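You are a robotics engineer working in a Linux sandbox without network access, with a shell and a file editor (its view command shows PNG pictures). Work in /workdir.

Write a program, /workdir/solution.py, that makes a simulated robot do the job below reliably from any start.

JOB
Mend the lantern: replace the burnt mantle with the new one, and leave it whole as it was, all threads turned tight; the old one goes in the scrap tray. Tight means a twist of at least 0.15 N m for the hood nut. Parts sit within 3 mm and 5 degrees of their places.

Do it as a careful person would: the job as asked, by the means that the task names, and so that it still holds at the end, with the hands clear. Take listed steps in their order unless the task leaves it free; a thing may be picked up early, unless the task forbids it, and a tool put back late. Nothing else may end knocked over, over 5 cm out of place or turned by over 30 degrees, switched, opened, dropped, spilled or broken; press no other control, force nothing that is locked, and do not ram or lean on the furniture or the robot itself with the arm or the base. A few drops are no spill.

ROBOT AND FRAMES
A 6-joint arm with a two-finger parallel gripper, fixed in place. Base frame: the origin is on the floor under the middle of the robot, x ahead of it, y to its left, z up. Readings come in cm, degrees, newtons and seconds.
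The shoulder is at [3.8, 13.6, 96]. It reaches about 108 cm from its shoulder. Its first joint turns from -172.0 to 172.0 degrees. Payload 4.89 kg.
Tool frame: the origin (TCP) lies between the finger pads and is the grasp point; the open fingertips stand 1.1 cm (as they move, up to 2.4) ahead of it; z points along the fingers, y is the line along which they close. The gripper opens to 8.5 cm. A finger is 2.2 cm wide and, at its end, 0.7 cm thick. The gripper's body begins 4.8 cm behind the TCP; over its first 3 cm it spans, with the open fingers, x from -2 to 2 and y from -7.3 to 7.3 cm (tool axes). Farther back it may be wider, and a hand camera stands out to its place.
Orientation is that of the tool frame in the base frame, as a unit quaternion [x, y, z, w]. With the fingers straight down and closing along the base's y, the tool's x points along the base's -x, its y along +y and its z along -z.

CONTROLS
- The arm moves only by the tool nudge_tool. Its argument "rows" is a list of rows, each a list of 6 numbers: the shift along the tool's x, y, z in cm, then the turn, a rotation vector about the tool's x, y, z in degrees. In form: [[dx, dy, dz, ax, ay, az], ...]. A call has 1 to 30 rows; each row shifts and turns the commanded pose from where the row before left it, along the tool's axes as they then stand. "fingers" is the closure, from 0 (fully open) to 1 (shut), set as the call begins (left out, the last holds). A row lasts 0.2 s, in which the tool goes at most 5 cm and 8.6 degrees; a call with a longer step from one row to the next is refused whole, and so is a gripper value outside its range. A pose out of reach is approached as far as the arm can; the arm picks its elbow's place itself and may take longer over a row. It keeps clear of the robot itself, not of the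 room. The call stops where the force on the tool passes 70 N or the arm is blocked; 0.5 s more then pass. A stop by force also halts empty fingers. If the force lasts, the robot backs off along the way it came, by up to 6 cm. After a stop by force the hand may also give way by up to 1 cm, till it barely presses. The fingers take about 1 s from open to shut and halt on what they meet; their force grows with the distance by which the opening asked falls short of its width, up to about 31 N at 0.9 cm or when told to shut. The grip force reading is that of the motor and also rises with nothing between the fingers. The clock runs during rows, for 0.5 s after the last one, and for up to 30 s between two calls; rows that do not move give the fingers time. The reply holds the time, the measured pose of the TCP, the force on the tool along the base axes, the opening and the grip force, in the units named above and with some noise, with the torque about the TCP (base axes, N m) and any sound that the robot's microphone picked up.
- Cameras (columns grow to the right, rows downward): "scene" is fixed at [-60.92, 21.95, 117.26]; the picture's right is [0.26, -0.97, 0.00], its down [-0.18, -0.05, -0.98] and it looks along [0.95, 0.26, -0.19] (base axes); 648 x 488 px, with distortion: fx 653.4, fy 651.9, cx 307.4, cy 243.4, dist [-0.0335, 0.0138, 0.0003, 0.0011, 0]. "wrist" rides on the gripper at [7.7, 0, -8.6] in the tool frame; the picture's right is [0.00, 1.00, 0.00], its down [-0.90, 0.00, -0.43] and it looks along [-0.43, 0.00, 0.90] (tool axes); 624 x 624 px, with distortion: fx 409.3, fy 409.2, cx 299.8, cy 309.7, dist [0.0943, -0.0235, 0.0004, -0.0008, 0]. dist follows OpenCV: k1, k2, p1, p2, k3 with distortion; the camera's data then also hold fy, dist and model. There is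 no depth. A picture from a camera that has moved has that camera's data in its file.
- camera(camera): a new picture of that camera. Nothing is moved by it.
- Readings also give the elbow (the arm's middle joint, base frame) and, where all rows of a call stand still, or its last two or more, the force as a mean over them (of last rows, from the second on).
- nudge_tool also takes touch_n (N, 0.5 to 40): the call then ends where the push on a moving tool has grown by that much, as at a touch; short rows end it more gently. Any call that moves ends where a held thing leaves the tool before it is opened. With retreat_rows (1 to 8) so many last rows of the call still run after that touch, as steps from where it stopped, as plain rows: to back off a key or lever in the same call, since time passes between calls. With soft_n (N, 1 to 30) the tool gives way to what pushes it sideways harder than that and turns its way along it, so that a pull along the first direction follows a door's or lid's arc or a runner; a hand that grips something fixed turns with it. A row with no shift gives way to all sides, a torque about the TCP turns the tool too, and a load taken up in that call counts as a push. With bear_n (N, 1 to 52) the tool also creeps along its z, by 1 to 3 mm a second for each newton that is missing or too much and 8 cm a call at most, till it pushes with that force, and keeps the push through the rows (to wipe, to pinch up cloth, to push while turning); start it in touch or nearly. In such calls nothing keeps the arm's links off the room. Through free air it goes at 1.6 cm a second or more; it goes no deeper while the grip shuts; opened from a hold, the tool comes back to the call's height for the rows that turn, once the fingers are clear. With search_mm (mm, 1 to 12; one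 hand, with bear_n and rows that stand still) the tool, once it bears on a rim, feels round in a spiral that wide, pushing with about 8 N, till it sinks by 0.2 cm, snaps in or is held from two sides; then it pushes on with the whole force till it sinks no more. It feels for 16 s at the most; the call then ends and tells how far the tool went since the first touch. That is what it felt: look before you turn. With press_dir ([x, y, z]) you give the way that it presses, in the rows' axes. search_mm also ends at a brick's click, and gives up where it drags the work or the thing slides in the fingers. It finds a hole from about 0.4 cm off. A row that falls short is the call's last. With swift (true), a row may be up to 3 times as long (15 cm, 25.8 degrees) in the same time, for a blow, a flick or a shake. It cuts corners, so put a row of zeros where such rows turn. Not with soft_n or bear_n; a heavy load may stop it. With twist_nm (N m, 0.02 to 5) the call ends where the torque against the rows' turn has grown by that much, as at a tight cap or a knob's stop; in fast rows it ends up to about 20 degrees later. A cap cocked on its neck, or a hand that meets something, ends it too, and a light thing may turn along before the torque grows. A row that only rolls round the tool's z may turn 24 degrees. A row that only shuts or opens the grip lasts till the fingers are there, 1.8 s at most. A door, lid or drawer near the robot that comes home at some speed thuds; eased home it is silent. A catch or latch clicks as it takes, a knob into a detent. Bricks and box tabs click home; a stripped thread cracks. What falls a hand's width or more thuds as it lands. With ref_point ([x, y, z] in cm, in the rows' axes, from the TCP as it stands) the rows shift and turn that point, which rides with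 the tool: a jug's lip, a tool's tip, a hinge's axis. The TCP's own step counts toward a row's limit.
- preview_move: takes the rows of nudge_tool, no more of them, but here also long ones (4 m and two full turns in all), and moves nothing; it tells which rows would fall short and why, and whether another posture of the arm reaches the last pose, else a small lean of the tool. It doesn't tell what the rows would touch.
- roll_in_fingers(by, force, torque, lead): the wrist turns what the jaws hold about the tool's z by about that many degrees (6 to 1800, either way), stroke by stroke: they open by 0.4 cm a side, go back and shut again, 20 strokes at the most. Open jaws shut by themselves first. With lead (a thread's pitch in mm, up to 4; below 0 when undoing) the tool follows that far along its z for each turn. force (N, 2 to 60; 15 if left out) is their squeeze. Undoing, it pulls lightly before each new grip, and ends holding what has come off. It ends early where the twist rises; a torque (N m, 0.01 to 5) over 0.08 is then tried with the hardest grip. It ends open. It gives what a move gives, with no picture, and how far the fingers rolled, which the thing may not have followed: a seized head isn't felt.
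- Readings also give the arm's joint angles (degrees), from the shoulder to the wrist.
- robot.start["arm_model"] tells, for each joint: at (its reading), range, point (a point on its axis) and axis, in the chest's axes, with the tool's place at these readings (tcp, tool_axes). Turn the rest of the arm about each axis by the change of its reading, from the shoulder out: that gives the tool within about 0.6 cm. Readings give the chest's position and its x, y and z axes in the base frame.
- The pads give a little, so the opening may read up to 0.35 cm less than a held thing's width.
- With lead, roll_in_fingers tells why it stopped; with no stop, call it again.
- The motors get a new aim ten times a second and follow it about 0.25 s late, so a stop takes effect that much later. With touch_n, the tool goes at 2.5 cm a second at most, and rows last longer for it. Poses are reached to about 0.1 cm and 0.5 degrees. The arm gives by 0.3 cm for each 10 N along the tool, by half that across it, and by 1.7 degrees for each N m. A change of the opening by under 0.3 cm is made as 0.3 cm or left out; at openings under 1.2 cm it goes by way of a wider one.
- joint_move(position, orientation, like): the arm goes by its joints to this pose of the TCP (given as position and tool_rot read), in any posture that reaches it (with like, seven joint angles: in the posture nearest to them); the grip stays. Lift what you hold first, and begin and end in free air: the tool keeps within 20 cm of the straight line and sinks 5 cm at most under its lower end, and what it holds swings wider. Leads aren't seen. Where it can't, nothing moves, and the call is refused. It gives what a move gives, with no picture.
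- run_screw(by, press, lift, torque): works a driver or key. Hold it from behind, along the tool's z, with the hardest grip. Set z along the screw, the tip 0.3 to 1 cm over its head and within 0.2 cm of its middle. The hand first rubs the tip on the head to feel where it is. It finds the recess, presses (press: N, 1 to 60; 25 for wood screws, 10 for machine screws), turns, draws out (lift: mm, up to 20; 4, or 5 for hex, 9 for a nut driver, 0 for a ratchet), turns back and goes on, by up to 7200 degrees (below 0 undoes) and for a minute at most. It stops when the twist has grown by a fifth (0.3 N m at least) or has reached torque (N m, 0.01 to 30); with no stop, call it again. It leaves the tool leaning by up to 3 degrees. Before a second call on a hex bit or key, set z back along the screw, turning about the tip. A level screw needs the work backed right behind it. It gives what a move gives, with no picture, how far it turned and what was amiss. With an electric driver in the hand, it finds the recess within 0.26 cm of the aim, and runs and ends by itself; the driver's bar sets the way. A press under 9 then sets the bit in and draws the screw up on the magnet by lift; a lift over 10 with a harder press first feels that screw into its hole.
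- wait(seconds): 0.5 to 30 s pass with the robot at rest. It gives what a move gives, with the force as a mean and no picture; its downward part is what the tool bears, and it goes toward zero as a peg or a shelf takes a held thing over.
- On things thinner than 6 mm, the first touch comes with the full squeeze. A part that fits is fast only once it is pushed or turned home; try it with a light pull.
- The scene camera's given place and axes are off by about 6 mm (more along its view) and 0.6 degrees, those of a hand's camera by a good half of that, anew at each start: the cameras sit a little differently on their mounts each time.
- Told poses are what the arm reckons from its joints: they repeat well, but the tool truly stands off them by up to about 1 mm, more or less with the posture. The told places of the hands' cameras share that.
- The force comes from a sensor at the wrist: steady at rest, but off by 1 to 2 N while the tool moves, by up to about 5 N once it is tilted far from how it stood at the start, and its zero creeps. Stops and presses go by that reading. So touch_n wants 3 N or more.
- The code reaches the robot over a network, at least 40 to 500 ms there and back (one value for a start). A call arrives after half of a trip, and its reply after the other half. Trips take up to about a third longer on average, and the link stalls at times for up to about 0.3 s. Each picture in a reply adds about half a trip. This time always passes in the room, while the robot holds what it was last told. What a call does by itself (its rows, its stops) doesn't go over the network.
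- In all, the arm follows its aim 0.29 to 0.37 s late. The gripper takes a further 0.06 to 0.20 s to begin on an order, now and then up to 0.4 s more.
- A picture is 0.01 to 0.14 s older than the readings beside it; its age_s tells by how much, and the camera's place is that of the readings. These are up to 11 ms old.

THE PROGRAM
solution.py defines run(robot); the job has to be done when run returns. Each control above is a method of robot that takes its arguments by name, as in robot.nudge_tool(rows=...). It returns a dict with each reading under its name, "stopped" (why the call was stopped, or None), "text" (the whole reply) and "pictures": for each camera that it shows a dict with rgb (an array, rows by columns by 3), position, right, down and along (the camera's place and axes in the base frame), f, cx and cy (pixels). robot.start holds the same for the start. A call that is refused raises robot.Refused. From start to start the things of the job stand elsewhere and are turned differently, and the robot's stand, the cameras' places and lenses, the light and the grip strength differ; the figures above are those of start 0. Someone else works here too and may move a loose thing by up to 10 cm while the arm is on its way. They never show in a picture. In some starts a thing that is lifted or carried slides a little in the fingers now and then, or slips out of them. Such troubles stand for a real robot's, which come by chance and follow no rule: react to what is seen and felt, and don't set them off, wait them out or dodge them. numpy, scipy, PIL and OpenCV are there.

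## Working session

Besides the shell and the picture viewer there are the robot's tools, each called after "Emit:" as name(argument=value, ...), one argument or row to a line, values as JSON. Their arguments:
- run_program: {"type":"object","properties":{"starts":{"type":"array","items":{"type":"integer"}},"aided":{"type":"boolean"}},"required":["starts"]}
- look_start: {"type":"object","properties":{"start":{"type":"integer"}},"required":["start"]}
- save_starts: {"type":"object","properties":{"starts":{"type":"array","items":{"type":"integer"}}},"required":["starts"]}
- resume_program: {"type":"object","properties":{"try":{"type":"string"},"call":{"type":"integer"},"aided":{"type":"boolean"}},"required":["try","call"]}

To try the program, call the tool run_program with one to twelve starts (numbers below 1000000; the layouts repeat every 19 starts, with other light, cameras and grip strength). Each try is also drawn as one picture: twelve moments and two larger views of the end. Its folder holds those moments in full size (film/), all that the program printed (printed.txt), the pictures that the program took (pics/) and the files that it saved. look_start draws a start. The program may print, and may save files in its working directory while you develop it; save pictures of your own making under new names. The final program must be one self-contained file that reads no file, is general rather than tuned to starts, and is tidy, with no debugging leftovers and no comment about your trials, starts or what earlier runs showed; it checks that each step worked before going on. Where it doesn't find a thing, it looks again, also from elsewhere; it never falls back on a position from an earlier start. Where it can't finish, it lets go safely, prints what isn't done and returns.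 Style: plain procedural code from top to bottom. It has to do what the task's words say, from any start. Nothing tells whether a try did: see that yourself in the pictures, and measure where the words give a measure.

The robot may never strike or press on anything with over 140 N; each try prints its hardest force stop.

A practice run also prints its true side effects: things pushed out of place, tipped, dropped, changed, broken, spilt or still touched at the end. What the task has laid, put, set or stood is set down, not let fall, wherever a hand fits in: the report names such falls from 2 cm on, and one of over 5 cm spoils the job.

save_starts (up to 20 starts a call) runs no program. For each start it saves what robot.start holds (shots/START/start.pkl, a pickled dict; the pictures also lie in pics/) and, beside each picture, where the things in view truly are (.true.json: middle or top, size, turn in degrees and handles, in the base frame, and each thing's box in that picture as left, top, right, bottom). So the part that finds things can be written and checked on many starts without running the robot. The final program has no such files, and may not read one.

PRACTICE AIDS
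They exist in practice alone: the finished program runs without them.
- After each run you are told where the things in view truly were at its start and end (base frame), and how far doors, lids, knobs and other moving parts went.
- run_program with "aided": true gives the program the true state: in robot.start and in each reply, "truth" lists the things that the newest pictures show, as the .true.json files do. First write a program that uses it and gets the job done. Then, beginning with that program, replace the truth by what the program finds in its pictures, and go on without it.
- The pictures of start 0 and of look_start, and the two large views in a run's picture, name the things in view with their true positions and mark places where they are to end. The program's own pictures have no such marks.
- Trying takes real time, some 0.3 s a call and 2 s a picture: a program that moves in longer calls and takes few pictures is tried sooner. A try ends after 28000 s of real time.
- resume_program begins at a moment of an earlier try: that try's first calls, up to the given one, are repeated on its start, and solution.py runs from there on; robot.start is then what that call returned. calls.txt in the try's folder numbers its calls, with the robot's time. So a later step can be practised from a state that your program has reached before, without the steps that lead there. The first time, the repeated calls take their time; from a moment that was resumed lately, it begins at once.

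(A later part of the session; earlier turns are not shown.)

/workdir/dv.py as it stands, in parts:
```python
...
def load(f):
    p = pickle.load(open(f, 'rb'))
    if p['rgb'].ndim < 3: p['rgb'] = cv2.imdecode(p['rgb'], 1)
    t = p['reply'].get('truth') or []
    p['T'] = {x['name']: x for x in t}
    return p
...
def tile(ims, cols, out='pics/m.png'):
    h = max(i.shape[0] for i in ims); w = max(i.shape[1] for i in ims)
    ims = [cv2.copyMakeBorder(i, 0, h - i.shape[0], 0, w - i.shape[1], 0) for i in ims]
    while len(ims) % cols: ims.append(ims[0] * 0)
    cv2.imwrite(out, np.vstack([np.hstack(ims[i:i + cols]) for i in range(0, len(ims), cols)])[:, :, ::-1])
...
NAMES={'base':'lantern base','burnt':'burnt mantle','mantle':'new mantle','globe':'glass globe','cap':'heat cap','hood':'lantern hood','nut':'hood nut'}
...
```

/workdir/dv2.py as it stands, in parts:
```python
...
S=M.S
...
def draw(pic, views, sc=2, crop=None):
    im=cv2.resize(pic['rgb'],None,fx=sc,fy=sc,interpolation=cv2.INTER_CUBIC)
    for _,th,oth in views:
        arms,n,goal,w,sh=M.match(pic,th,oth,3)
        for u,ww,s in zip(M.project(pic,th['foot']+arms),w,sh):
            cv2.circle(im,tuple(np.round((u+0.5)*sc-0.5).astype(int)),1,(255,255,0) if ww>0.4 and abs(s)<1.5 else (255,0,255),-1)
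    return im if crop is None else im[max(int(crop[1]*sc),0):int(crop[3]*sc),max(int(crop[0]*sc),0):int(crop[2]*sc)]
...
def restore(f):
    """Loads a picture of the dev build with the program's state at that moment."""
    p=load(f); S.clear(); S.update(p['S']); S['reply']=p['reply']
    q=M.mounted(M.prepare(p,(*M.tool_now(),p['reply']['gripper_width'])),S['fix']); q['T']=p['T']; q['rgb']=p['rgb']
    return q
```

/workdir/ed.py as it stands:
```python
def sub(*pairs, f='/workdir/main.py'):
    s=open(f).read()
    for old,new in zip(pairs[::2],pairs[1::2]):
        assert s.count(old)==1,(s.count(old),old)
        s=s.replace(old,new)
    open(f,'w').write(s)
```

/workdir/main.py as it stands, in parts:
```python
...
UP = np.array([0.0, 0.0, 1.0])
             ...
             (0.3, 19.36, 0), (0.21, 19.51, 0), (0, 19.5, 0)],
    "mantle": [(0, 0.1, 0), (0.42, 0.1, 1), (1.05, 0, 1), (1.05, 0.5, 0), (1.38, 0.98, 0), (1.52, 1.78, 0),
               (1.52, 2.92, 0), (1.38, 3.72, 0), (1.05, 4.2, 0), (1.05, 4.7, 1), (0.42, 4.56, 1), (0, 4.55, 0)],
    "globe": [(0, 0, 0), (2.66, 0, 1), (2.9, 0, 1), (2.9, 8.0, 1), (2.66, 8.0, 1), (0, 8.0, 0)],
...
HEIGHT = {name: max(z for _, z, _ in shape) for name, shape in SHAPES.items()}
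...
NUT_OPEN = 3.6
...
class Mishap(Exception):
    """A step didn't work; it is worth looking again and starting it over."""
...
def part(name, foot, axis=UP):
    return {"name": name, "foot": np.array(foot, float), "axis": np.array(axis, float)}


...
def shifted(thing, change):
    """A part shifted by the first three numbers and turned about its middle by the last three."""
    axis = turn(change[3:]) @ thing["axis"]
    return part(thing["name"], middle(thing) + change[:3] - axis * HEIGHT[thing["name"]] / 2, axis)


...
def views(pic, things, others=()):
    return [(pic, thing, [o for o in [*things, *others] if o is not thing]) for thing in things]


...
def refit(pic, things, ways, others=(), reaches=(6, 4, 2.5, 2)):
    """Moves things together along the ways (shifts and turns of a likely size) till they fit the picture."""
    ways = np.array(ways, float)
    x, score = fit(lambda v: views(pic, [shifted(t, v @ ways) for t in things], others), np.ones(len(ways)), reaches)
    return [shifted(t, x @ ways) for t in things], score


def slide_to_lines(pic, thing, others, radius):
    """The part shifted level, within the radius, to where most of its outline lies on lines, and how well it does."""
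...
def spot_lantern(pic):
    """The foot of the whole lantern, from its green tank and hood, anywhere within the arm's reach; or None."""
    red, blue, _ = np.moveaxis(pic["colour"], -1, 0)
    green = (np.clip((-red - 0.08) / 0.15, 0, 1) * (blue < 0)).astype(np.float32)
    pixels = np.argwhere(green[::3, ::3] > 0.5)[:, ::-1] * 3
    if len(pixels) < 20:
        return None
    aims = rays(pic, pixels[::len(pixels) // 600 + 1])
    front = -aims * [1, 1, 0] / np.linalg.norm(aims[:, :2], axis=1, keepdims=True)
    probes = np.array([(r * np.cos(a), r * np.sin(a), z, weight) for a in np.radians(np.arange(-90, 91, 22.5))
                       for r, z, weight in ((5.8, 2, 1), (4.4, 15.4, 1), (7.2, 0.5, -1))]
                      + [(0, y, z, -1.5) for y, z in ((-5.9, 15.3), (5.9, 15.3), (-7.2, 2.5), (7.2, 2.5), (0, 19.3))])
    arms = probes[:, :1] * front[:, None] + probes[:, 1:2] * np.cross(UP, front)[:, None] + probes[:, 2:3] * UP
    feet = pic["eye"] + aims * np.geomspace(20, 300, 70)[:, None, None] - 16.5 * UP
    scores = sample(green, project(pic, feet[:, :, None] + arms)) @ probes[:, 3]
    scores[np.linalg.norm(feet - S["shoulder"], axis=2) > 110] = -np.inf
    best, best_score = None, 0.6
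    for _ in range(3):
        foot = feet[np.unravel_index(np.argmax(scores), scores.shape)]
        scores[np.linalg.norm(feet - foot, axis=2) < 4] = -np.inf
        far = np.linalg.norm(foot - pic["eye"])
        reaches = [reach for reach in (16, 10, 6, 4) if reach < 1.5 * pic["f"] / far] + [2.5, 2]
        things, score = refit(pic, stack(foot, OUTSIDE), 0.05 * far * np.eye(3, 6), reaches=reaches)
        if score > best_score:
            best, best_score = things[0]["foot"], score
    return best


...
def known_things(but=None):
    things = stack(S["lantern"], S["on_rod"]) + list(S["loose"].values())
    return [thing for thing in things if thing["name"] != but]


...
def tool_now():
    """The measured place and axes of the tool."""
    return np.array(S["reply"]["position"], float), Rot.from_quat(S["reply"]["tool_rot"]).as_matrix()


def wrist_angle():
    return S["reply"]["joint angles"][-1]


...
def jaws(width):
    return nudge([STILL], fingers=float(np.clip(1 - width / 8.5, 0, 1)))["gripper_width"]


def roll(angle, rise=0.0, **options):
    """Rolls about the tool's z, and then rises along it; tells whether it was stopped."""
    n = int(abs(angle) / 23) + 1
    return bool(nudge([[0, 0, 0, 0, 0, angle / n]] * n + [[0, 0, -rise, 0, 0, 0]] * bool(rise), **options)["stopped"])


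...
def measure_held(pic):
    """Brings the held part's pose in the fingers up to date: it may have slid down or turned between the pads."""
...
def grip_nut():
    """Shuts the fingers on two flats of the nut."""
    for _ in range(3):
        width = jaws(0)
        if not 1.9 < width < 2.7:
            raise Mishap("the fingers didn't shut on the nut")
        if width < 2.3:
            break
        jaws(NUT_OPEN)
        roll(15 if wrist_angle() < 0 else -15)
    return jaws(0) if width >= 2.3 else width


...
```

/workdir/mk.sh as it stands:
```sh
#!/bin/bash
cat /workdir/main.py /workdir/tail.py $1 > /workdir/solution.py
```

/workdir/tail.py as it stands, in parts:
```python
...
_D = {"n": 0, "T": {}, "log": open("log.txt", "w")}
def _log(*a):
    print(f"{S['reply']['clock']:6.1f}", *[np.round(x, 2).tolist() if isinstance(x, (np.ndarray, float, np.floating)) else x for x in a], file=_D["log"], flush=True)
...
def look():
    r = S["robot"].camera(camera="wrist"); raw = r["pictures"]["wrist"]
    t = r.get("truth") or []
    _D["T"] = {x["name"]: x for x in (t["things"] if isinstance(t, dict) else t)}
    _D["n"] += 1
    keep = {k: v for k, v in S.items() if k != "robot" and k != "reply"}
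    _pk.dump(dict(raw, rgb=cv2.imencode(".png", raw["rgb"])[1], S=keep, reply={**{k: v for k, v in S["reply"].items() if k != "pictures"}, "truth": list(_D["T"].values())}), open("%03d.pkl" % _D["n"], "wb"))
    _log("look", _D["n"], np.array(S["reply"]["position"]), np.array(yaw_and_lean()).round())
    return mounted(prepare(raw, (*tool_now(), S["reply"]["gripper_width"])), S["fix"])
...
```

Emit:
run_program(
  starts=[6,8,4],
  aided=true,
)

```text
start 6: the program ran to its end; ended at 797 s after 413 calls; force stops 0; side effects: none; picture: runs/016_start6/film.png
truly, at the start (base frame, cm): new mantle middle [35.1, 52.2, 75.8], turned 96.0 degrees; glass globe middle [43.0, 63.5, 84.1], turned 0.0 degrees; lantern hood middle [43.0, 63.5, 90.3], turned 0.0 degrees; hood nut middle [43.0, 63.5, 92.8], turned 0.0 degrees; burnt mantle middle [43.0, 63.5, 83.6], turned 0.0 degrees; scrap top [65.0, 58.5, 73.9], turned 0.0 degrees
truly, at the end (base frame, cm): new mantle middle [43.0, 63.5, 83.6], turned 96.0 degrees; glass globe middle [43.0, 63.6, 84.1], turned 0.0 degrees; lantern hood middle [43.0, 63.6, 90.3], turned 0.0 degrees; hood nut middle [43.0, 63.5, 92.8], turned 100.0 degrees; burnt mantle middle [64.3, 58.6, 76.2], turned 0.0 degrees; scrap top [65.0, 58.5, 73.9], turned 0.0 degrees; lantern base middle [43.0, 63.5, 83.3], turned 0.0 degrees; mending board middle [43.0, 63.5, 72.7], turned 0.0 degrees; scrap tray middle [65.0, 58.5, 75.0], turned 0.0 degrees
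284 s: the hood nut is on the board.
319 s: the hood is on the board.
356 s: the heat cap is on the board.
400 s: the globe is on the board.
450 s: the burnt mantle is in the tray.
498 s: the new mantle is on the rod.
548 s: the globe is on the rod.
593 s: the heat cap is on the rod.
634 s: the hood is on the rod.
The nut is tight with 0.32 N m, +0.04 cm from its first height.
796 s: the hood nut is on the rod.
The lantern is mended.

start 8: the program ran to its end; ended at 816 s after 468 calls; force stops 0; side effects: none; picture: runs/016_start8/film.png
truly, at the start (base frame, cm): new mantle middle [31.1, 61.8, 75.8], turned 133.0 degrees; glass globe middle [43.0, 58.5, 84.1], turned 0.0 degrees; lantern hood middle [43.0, 58.5, 90.3], turned 0.0 degrees; hood nut middle [43.0, 58.5, 92.8], turned 0.0 degrees; burnt mantle middle [43.0, 58.5, 83.6], turned 0.0 degrees; scrap top [65.0, 53.5, 73.9], turned 0.0 degrees
truly, at the end (base frame, cm): new mantle middle [43.0, 58.5, 83.6], turned 131.0 degrees; glass globe middle [43.1, 58.5, 84.1], turned 3.0 degrees; lantern hood middle [43.0, 58.5, 90.3], turned 4.0 degrees; hood nut middle [43.0, 58.5, 92.8], turned 56.0 degrees; burnt mantle middle [64.3, 53.5, 76.2], turned 0.0 degrees; scrap top [65.0, 53.5, 73.9], turned 0.0 degrees; lantern base middle [43.0, 58.5, 83.3], turned 0.0 degrees; mending board middle [43.0, 58.5, 72.7], turned 0.0 degrees; scrap tray middle [65.0, 53.5, 75.0], turned 0.0 degrees
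304 s: the hood nut is on the board.
339 s: the hood is on the board.
373 s: the heat cap is on the board.
414 s: the globe is on the board.
457 s: the burnt mantle is in the tray.
489 s: starting over with the new mantle: it isn't seen in the fingers as it should be.
552 s: the new mantle is on the rod.
604 s: the globe is on the rod.
645 s: the heat cap is on the rod.
681 s: the hood is on the rod.
The nut is tight with 0.29 N m, +0.01 cm from its first height.
814 s: the hood nut is on the rod.
The lantern is mended.

start 4: the program ran to its end; ended at 672 s after 348 calls; force stops 0; side effects: none; picture: runs/016_start4/film.png
truly, at the start (base frame, cm): new mantle middle [27.4, 72.8, 75.8], turned 44.0 degrees; glass globe middle [48.0, 73.5, 84.1], turned 0.0 degrees; heat cap middle [48.0, 73.5, 88.6], turned 0.0 degrees; lantern hood middle [48.0, 73.5, 90.3], turned 0.0 degrees; hood nut middle [48.0, 73.5, 92.8], turned 0.0 degrees; burnt mantle middle [48.0, 73.5, 83.6], turned 0.0 degrees; scrap top [70.0, 68.5, 73.9], turned 0.0 degrees
truly, at the end (base frame, cm): new mantle middle [47.9, 73.5, 83.6], turned 44.0 degrees; glass globe middle [47.8, 73.5, 84.1], turned 0.0 degrees; heat cap middle [47.8, 73.6, 88.6], turned -1.0 degrees; lantern hood middle [47.9, 73.5, 90.3], turned -1.0 degrees; hood nut middle [47.9, 73.5, 92.8], turned 56.0 degrees; burnt mantle middle [69.0, 68.6, 76.2], turned 0.0 degrees; scrap top [70.0, 68.5, 73.9], turned 0.0 degrees; lantern base middle [47.9, 73.5, 83.3], turned -1.0 degrees; mending board middle [48.0, 73.5, 72.7], turned 0.0 degrees; scrap tray middle [70.0, 68.5, 75.0], turned 0.0 degrees
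198 s: the hood nut is on the board.
236 s: the hood is on the board.
271 s: the heat cap is on the board.
309 s: the globe is on the board.
356 s: the burnt mantle is in the tray.
402 s: the new mantle is on the rod.
449 s: the globe is on the rod.
487 s: the heat cap is on the rod.
525 s: the hood is on the rod.
The nut is tight with 0.30 N m, +0.01 cm from its first height.
670 s: the hood nut is on the rod.
The lantern is mended.
```

```bash
cd /workdir; grep "  nut \|held nut" runs/016_start8/log.txt | cut -c1-110 | head -50; awk '$1>480 && $1<500' runs/016_start8/log.txt | cut -c1-140
```

```text
  54.0   nut 2.4 1.7 [43.05, 58.47, 94.61] [-0.5, 1.1, 1.0]
  70.6   nut 2.4 91.8 [43.06, 58.47, 94.61] [-0.1, 0.7, 0.6]
  94.2   nut 2.4 91.7 [43.04, 58.51, 94.67] [0.1, 0.0, 0.9]
 117.8   nut 2.4 91.7 [43.05, 58.5, 94.72] [0.4, 1.2, 0.6]
 141.2   nut 2.4 92.0 [43.03, 58.48, 94.8] [-0.1, 0.8, -0.2]
 164.4   nut 2.4 91.8 [43.06, 58.49, 94.85] [0.4, 1.6, 0.2]
 189.1   nut 2.4 91.9 [43.05, 58.51, 94.91] [-0.4, 1.3, -0.1]
 212.9   nut 2.4 92.0 [43.04, 58.49, 94.98] [0.2, 0.2, 1.5]
 236.4   nut 2.4 91.5 [43.04, 58.5, 94.98] [0.2, 0.8, 0.1]
 259.9   nut 2.4 91.6 [43.05, 58.48, 95.07] [0.2, 1.1, 0.1]
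 283.3   nut 2.4 91.7 [43.05, 58.47, 95.1] [0.6, 1.9, 0.0]
 288.0   held nut [0.02, 0.01, 2.61] [-0.01, -0.0, -1.0] 2.4 ('err', [0.08, -0.03, 0.77], 'tilt', 0, 0)
 694.4   held nut [-0.02, 0.01, 2.66] [-0.0, 0.0, -1.0] 2.21 ('err', [0.06, -0.11, 0.02], 'tilt', 0, 0)
 699.0   held nut [-0.07, -0.06, 2.68] [-0.0, 0.0, -1.0] 2.21 ('err', [0.04, -0.03, 0.04], 'tilt', 0, 1)
 715.3   nut 2.21 -148.2 [43.05, 58.48, 95.22] [-0.6, 3.1, -0.1]
 727.4   nut 2.21 -148.3 [43.08, 58.49, 95.1] [-0.4, 1.3, 0.1]
 738.9   nut 2.21 -148.3 [43.07, 58.48, 95.01] [0.3, 0.0, 0.4]
 750.2   nut 2.21 -148.5 [43.05, 58.47, 94.96] [-0.6, 0.3, 0.6]
 762.3   nut 2.21 -148.1 [43.06, 58.51, 94.85] [0.2, 1.4, 0.7]
 775.3   nut 2.21 -148.4 [43.06, 58.5, 94.76] [0.4, 0.7, 1.0]
 786.4   nut 2.21 -148.4 [43.07, 58.48, 94.62] [-0.6, 1.0, 1.2]
 793.4   nut 2.23 -54.8 [43.07, 58.45, 94.71] [-3.2, -0.4, 1.1]
 487.5   stop stopped in row 13: the force on the tool changed by as much    [42.42, 57.48, 96.11] [0.5, 1.3, 0.4] 0.01 2.83
 488.9 look 25 [42.41, 57.49, 96.44] [60.0, 33.0]
 488.9     refit base 2 0.94 moved [-0.03, 0.01, 0.0] ('err', [0.02, -0.0, -0.03], 'tilt', 0, 0)
 488.9     refit mantle 3 0.48 moved [0.04, -0.05, 0.01] ('err', [0.48, 0.57, 0.18], 'tilt', 0, 0)
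 488.9     refit mantle 3 0.51 moved [-0.34, -0.58, 0.07] ('err', [0.25, 0.29, -0.18], 'tilt', 0, 0)
 488.9     refit mantle 3 0.49 moved [0.18, 0.3, -0.19] ('err', [0.63, 0.93, -0.61], 'tilt', 0, 0)
 488.9     refit mantle 3 0.49 moved [-0.09, -0.16, 0.05] ('err', [0.64, 0.94, -0.62], 'tilt', 0, 0)
 488.9     refit mantle 3 0.51 moved [0.05, 0.06, 0.0] ('err', [0.5, 0.68, -1.02], 'tilt', 0, 0)
 488.9     refit mantle 3 0.35 moved [0.15, 0.09, 0.01] ('err', [0.59, 0.72, 0.69], 'tilt', 0, 0)
 488.9     refit mantle 4 0.49 moved [0.01, 0.01, -0.0] ('err', [0.5, 0.59, 0.18], 'tilt', 0, 0)
 490.6 place [-12.0, 6.0, 0.0] 59.89
```

View /workdir/runs/016_start8/film.png

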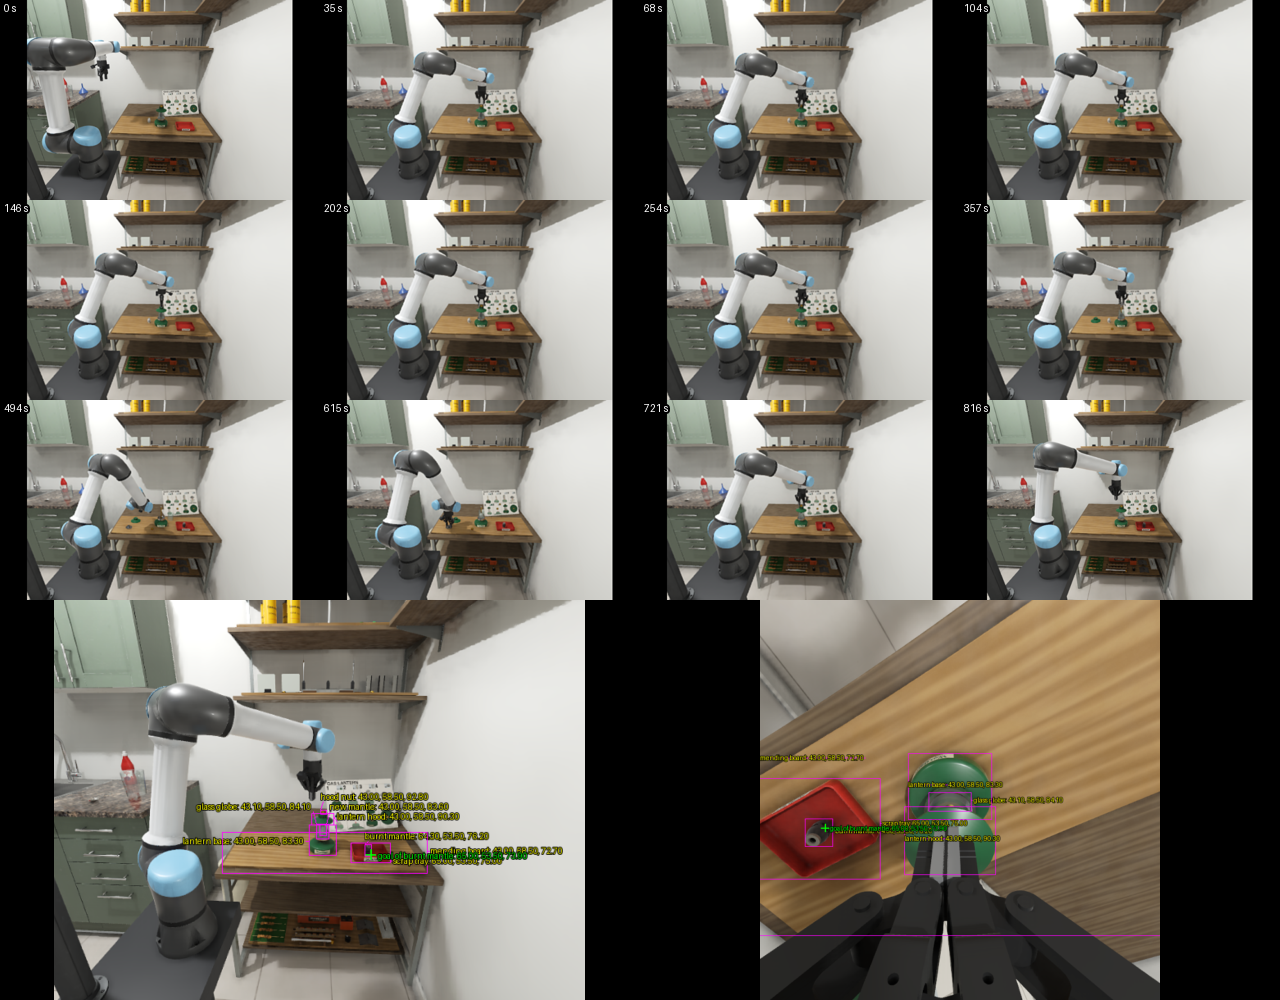

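```bash
cd /workdir; awk '$1>465 && $1<487' runs/016_start8/log.txt | cut -c1-140
cat > t11.py <<'E'
from dv2 import *
ims=[]
for n in (23,24,25):
    p=restore(f'runs/016_start8/{n:03d}.pkl')
    th=M.part('mantle',np.array(p['T']['new mantle']['centre'])-2.35*M.UP)
    ims.append(draw(p,M.views(p,[th]),2,(150,230,460,560)))
tile(ims,3)
E
python t11.py
```

```text
 469.0 look 23 [30.95, 61.44, 77.02] [60.0, 33.0]
 469.0     refit mantle 2 0.87 moved [0.03, 0.06, 0.0] ('err', [0.07, -0.01, 0.06], 'tilt', 0, 0)
 474.8   held mantle [1.22, 0.02, 3.12] [-0.54, -0.0, -0.84] 2.83 ('err', [0.08, -0.01, 0.06], 'tilt', 0, 0)
 479.4 look 24 [42.73, 57.78, 97.56] [60.0, 33.0]
 479.4     refit base 2 0.93 moved [-0.04, 0.02, 0.0] ('err', [0.05, -0.01, -0.03], 'tilt', 0, 0)
 479.4     refit mantle 3 0.47 moved [0.13, 0.08, 0.02] ('err', [0.3, 0.24, -0.26], 'tilt', 0, 0)
 479.4     refit mantle 3 0.43 moved [-0.11, -0.26, 0.06] ('err', [0.19, 0.13, -0.63], 'tilt', 0, 0)
 479.4     refit mantle 3 0.45 moved [-0.18, -0.04, 0.03] ('err', [-0.02, 0.12, -0.85], 'tilt', 0, 0)
 479.4     refit mantle 3 0.42 moved [-0.38, -0.38, 0.24] ('err', [0.07, 0.24, -0.88], 'tilt', 0, 0)
 479.4     refit mantle 3 0.33 moved [0.1, 0.24, -0.11] ('err', [0.26, 0.4, -1.59], 'tilt', 0, 0)
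 479.4     refit mantle 3 0.51 moved [0.31, 0.45, -0.13] ('err', [0.47, 0.61, 0.09], 'tilt', 0, 0)
 479.4     refit mantle 4 0.5 moved [0.02, 0.07, -0.02] ('err', [0.5, 0.68, 0.07], 'tilt', 1, 0)
 479.4   held mantle [0.57, -0.02, 3.11] [-0.54, -0.0, -0.84] 2.83 ('err', [0.47, 0.61, 0.09], 'tilt', 0, 0)
```

View /workdir/pics/m.png

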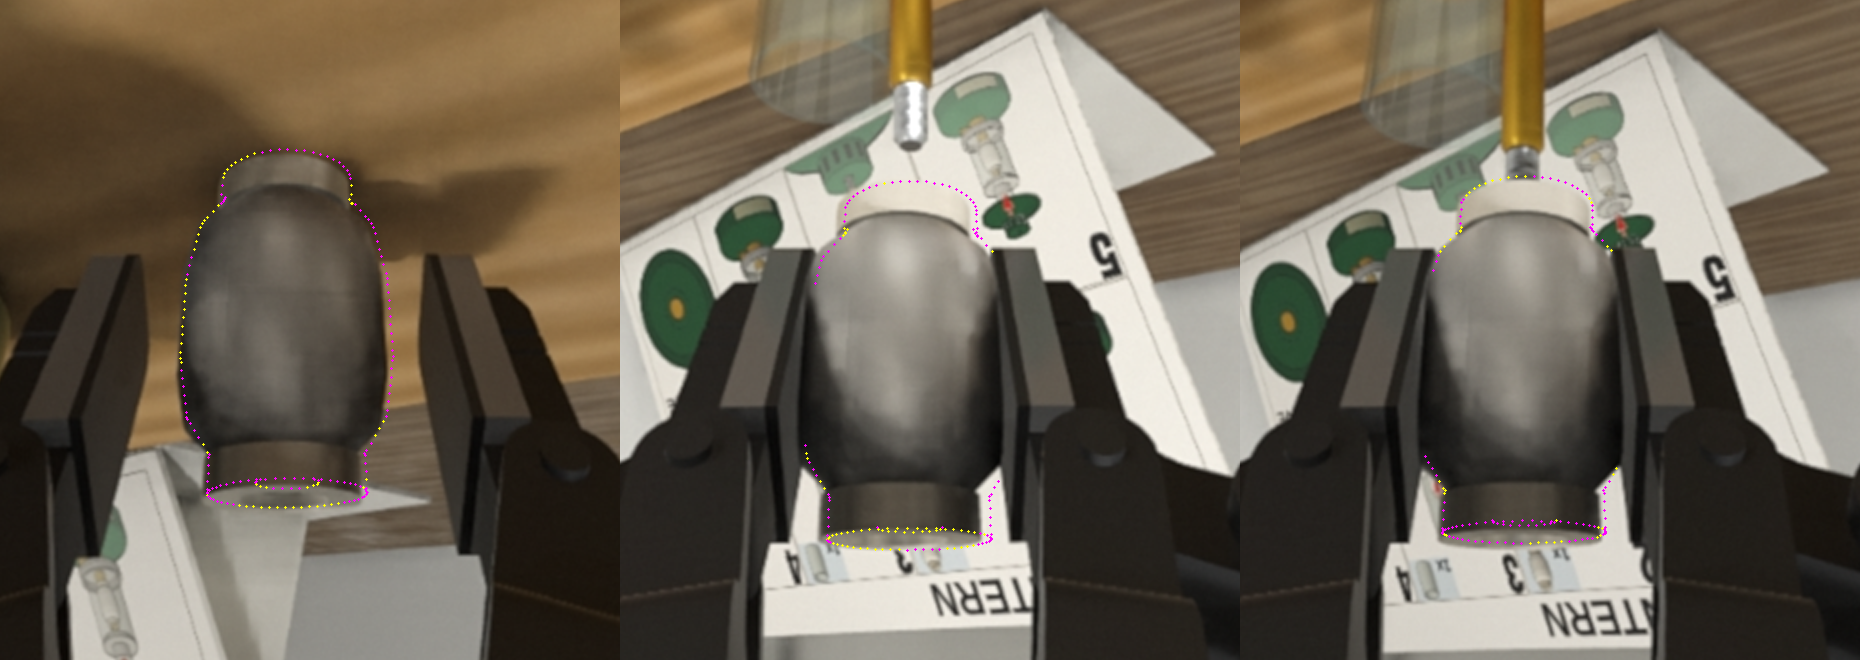

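```bash
cd /workdir; python - <<'E'
from ed import sub
sub('''(1.05, 0, 1), (1.05, 0.5, 0), (1.38''','''(1.05, 0, 1), (1.05, 0.5, 1), (1.38''',
'''(1.05, 4.2, 0), (1.05, 4.7, 1)''','''(1.05, 4.2, 1), (1.05, 4.7, 1)''',
'''    for _ in range(3):
        width = jaws(0)
        if not 1.9 < width < 2.7:
            raise Mishap("the fingers didn't shut on the nut")
        if width < 2.3:
            break
        jaws(NUT_OPEN)
        roll(15 if wrist_angle() < 0 else -15)
    return jaws(0) if width >= 2.3 else width
''','''    width = jaws(0)
    if 2.3 < width < 2.7:
        jaws(NUT_OPEN)
        roll(18 if wrist_angle() < 0 else -18)
        width = jaws(0)
    if not 1.9 < width < 2.7:
        raise Mishap("the fingers didn't shut on the nut")
    return width
''')
sub('''    _D["n"] += 1
''','''    _D["n"] += 1
    import sys as _s
    by = _s._getframe(1).f_code.co_name + "<" + _s._getframe(2).f_code.co_name
''','S=keep,','S=keep, by=by,','''_log("look", _D["n"],''','''_log("look", _D["n"], by,''',f='/workdir/tail.py')
E
cat > t12.py <<'E'
from dv2 import *
import sys
ims=[]
for f in sorted(glob.glob('runs/01[56]_*/*.pkl')):
    h=load(f)['S']['held']
    if not h or h['name']!='mantle': continue
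    p=restore(f); th=M.part('mantle',np.array(p['T']['new mantle']['centre'])-2.35*M.UP)
    P,R=M.tool_now()
    (t,),s=M.refit(p,[th],[np.r_[size*way,0,0,0] for size,way in zip((.3,.1,.4),R.T)],M.known_things())
    print(f,round(s,2),t['foot']-th['foot'],(t['foot']-P)@R,h['foot'],h['width'],S['reply']['gripper_width'])
    ims.append(draw(p,M.views(p,[t]),1.5,(190,270,420,540)))
tile(ims,4)
E
python t12.py
```

```text
runs/015_start0/060.pkl 0.87 [0.06 0.02 0.  ] [ 1.27 -0.06  3.18] [ 1.25 -0.01  3.18] 2.96 2.96
runs/015_start0/061.pkl 0.86 [ 0.07 -0.01  0.03] [ 1.23 -0.01  3.15] [ 1.28 -0.06  3.17] 2.96 2.96
runs/015_start3/030.pkl 0.92 [-0.1  -0.03 -0.04] [1.31 0.05 3.21] [1.29 0.01 3.14] 2.97 2.97
runs/015_start3/031.pkl 0.9 [ 0.01 -0.02 -0.03] [1.26 0.   3.18] [1.32 0.05 3.21] 2.97 2.97
runs/016_start4/024.pkl 0.84 [-0.05 -0.03 -0.01] [1.26 0.02 3.15] [1.27 0.   3.15] 2.96 2.96
runs/016_start6/024.pkl 0.8 [ 0.04 -0.04  0.02] [ 1.25 -0.05  3.2 ] [ 1.25 -0.    3.19] 2.83 2.83
runs/016_start8/024.pkl 0.85 [ 0.1  -0.07 -0.  ] [ 1.27 -0.04  2.77] [1.22 0.02 3.12] 2.83 2.83
runs/016_start8/025.pkl 0.9 [ 0.04 -0.05  0.08] [ 1.29 -0.    2.75] [ 0.57 -0.02  3.11] 2.83 2.83
runs/016_start8/029.pkl 0.85 [ 0.1  -0.02 -0.02] [ 1.34 -0.04  3.06] [1.3  0.02 3.11] 2.83 2.83
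```

View /workdir/pics/m.png

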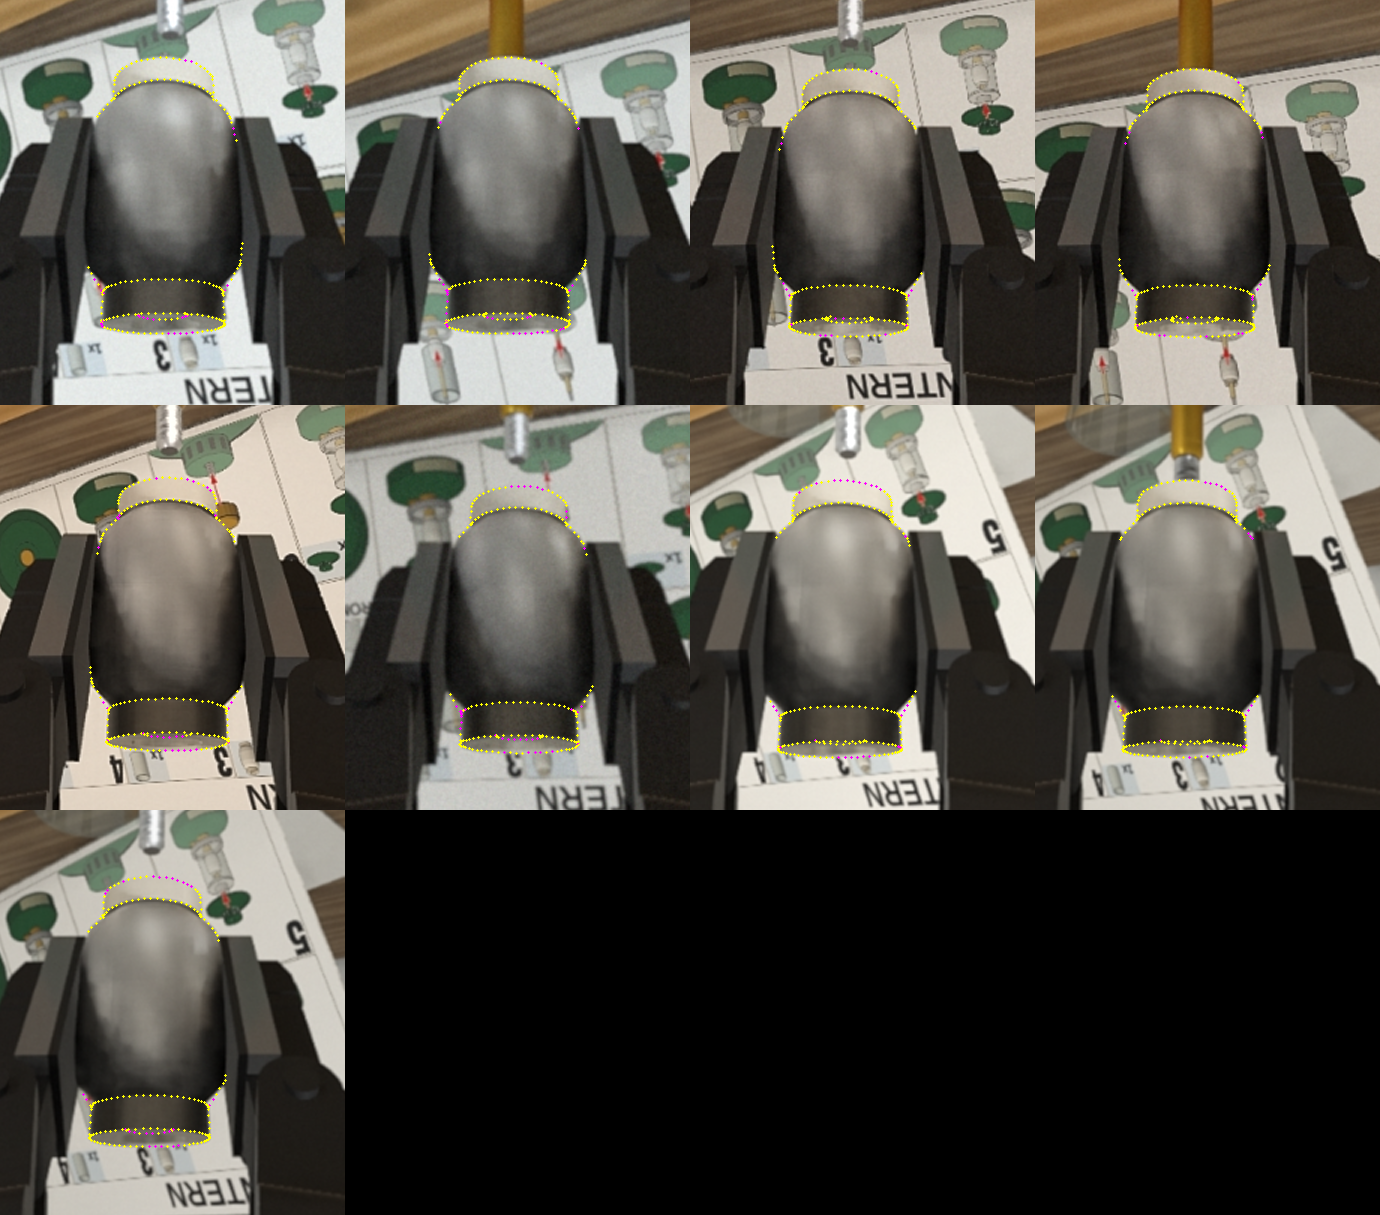

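```bash
cd /workdir; python - <<'E'
from ed import sub
sub('''def slide_to_lines(pic, thing, others, radius):
    """The part shifted level, within the radius, to where most of its outline lies on lines, and how well it does."""
''','''def slide_to_lines(pic, thing, others, radius, plane=LEVEL):
    """The part shifted in a plane, within the radius, to where most of its outline lies on lines, and a score."""
''',
'''max(step, radius / 25)).reshape(-1, 3)
''','''max(step, radius / 25))[..., :2].reshape(-1, 2) @ plane
''',
'''STILL = [0.0] * 6
''','''LEVEL = np.eye(2, 3)
STILL = [0.0] * 6
''',
'''    thing, score = None, 0
    for slide in (0 * UP, 0.5 * R[:, 2], -0.6 * UP, R[:, 2], -1.2 * UP, 0.5 * UP):
        if score < 0.7:
            (guess,), guess_score = refit(pic, [shifted(was, np.r_[slide, 0, 0, 0])], shifts, others)
            if guess_score > score + 0.03:
                thing, score = guess, guess_score
    if thing is not None:
        (tilted,), tilted_score = refit(pic, [thing], shifts + [np.r_[0, 0, 0, 6 * R[:, 1]]], others, (8, 5, 3, 2))
        if tilted_score > score + 0.07:
            thing, score = tilted, tilted_score
    if score < 0.5:
''','''    (thing,), score = refit(pic, [was], shifts, others)
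    for slide in (0, 0.7, -0.7):
        if score < 0.8:
            guess, _ = slide_to_lines(pic, shifted(was, np.r_[slide * R[:, 2], 0, 0, 0]), others, 0.7, R.T[::2])
            (guess,), guess_score = refit(pic, [guess], shifts, others)
            if guess_score > score + 0.03:
                thing, score = guess, guess_score
    (tilted,), tilted_score = refit(pic, [thing], shifts + [np.r_[0, 0, 0, 6 * R[:, 1]]], others, (8, 5, 3, 2))
    if tilted_score > score + 0.07:
        thing, score = tilted, tilted_score
    if score < 0.55:
''')
E
cat > t13.py <<'E'
from dv2 import *
import sys
rng=np.random.default_rng(0)
last={}
o=M.refit
def rf(*a,**k):
    r=o(*a,**k); last['s']=max(last.get('s',0),r[1]); return r
M.refit=rf
for f in sorted(glob.glob(sys.argv[1])):
    h=load(f)['S']['held']
    if not h: continue
    p=restore(f); n=h['name']; P,R=M.tool_now()
    foot=(np.array(p['T'][NAMES[n]]['centre'])-M.HEIGHT[n]/2*M.UP-P)@R
    out=[]
    for k in range(5):
        a=rng.uniform(0,6.3); d=np.array([np.cos(a),0,np.sin(a)])*(0,0.3,0.5,0.7,0.9)[k]
        S['held']=dict(h,foot=foot+d); last.clear()
        try:
            M.measure_held(p); e=S['held']['foot']-foot; out.append('%.2f/%.2f'%(np.linalg.norm(e),last['s']))
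        except M.Mishap: out.append('miss/%.2f'%last['s'])
    print(f[5:],n,*out)
E
OMP_NUM_THREADS=1 python t13.py 'runs/01[56]_*/*.pkl'
```

```text
015_start0/060.pkl mantle 0.06/0.89 0.06/0.89 0.06/0.89 0.06/0.89 0.06/0.89
015_start0/061.pkl mantle 0.07/0.90 0.07/0.90 0.07/0.90 0.07/0.90 0.07/0.90
015_start0/065.pkl globe 0.08/0.71 0.08/0.71 0.08/0.72 0.08/0.72 0.08/0.71
015_start0/075.pkl cap 0.12/0.81 0.12/0.81 0.12/0.81 0.12/0.81 0.13/0.81
015_start0/079.pkl hood 0.06/0.92 0.06/0.92 0.06/0.92 0.06/0.92 0.06/0.92
015_start3/030.pkl mantle 0.11/0.94 0.11/0.94 0.11/0.94 0.11/0.94 0.11/0.94
015_start3/031.pkl mantle 0.05/0.93 0.05/0.93 0.05/0.93 0.05/0.93 0.05/0.93
015_start3/035.pkl globe 0.13/0.67 0.83/0.62 0.50/0.60 0.14/0.67 0.83/0.62
015_start3/039.pkl cap 0.08/0.82 0.08/0.82 0.08/0.82 0.08/0.82 0.08/0.82
015_start3/043.pkl hood 0.10/0.92 0.10/0.92 0.10/0.92 0.10/0.92 0.10/0.92
016_start4/024.pkl mantle 0.07/0.89 0.07/0.89 0.07/0.89 0.07/0.89 0.07/0.89
016_start4/028.pkl globe 0.07/0.76 0.07/0.76 0.07/0.76 0.07/0.76 miss/0.55
016_start4/032.pkl cap 0.09/0.79 0.09/0.79 0.09/0.79 0.09/0.79 0.09/0.79
016_start4/036.pkl hood 0.13/0.88 0.13/0.88 0.13/0.88 0.13/0.88 0.13/0.88
016_start4/040.pkl nut 0.05/1.00 0.05/1.00 0.05/1.00 0.05/1.00 0.04/1.00
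016_start6/024.pkl mantle 0.06/0.86 0.06/0.86 0.06/0.87 0.06/0.86 0.06/0.86
016_start6/028.pkl globe 0.08/0.70 0.08/0.70 0.08/0.70 0.08/0.70 0.08/0.70
016_start6/032.pkl cap 0.10/0.80 0.10/0.80 0.10/0.80 0.10/0.80 0.10/0.80
016_start6/036.pkl hood 0.09/0.88 0.09/0.88 0.09/0.88 0.09/0.88 0.09/0.88
016_start6/040.pkl nut 0.07/1.00 0.07/1.00 0.07/1.00 0.07/1.00 0.07/1.00
016_start8/024.pkl mantle 0.12/0.88 0.12/0.88 0.12/0.88 0.12/0.88 0.12/0.88
016_start8/025.pkl mantle 0.11/0.90 0.11/0.90 0.11/0.90 0.11/0.90 0.11/0.90
016_start8/029.pkl mantle 0.09/0.89 0.09/0.89 0.09/0.89 0.09/0.89 0.09/0.89
016_start8/033.pkl globe 0.09/0.79 0.09/0.79 0.09/0.79 0.09/0.79 0.40/0.62
016_start8/034.pkl globe 0.09/0.80 0.09/0.80 0.09/0.80 0.09/0.80 0.09/0.80
016_start8/038.pkl cap 0.08/0.78 0.08/0.78 0.08/0.78 0.08/0.78 0.08/0.78
016_start8/042.pkl hood 0.11/0.84 0.11/0.84 0.11/0.84 0.11/0.84 0.11/0.84
016_start8/046.pkl nut 0.07/1.00 0.07/1.00 0.07/1.00 0.07/1.00 0.06/1.00
```

```bash
cd /workdir; awk '$1>570 && $1<604' runs/016_start8/log.txt | cut -c1-140 | grep -v "refit globe 3"
cat > t12.py <<'E'
from dv2 import *
import sys
ims=[]
for f in ['runs/015_start3/035.pkl','runs/016_start4/028.pkl','runs/016_start8/033.pkl']:
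    p=restore(f); th=M.part('globe',np.array(p['T']['glass globe']['centre'])-4*M.UP)
    P,R=M.tool_now()
    (t,),s=M.refit(p,[th],[np.r_[size*way,0,0,0] for size,way in zip((.3,.1,.4),R.T)],M.known_things())
    ims.append(draw(p,M.views(p,[t]),2,(150,130,460,520)))
    ims.append(draw(p,[],2,(150,130,460,520)))
tile(ims[::2]+ims[1::2],3)
E
python t12.py
```

```text
 571.0 look 33 [43.06, 58.5, 102.68] [60.0, -0.0]
 571.0     refit base 2 0.91 moved [0.02, -0.03, 0.0] ('err', [0.1, -0.04, -0.03], 'tilt', 0, 0)
 571.0     refit globe 4 0.78 moved [0.04, 0.06, -0.04] ('err', [0.1, 0.11, -0.09], 'tilt', 1, 0)
 571.0   held globe [0.08, -0.01, 9.02] [-0.01, -0.0, -1.0] 5.71 ('err', [0.07, 0.06, -0.04], 'tilt', 0, 0)
 595.3   stop stopped in row 7: the force on the tool changed by as much a   [43.14, 58.55, 89.58] [0.0, 1.2, -0.6] 0.03 5.69
 596.7 look 34 [43.15, 58.54, 89.98] [60.0, -0.0]
 596.7     refit base 2 0.88 moved [0.03, 0.01, 0.0] ('err', [0.13, -0.03, -0.03], 'tilt', 0, 0)
 596.7     refit globe 4 0.8 moved [0.09, 0.15, -0.12] ('err', [0.21, 0.17, -0.09], 'tilt', 1, 0)
 596.7   held globe [0.12, -0.04, 8.95] [-0.01, -0.0, -1.0] 5.71 ('err', [0.12, 0.02, 0.03], 'tilt', 1, 0)
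 600.9   stop stopped in row 10: the force on the tool changed by as much    [43.16, 58.57, 89.11] [0.0, 0.9, 0.4] 0.04 5.69
```

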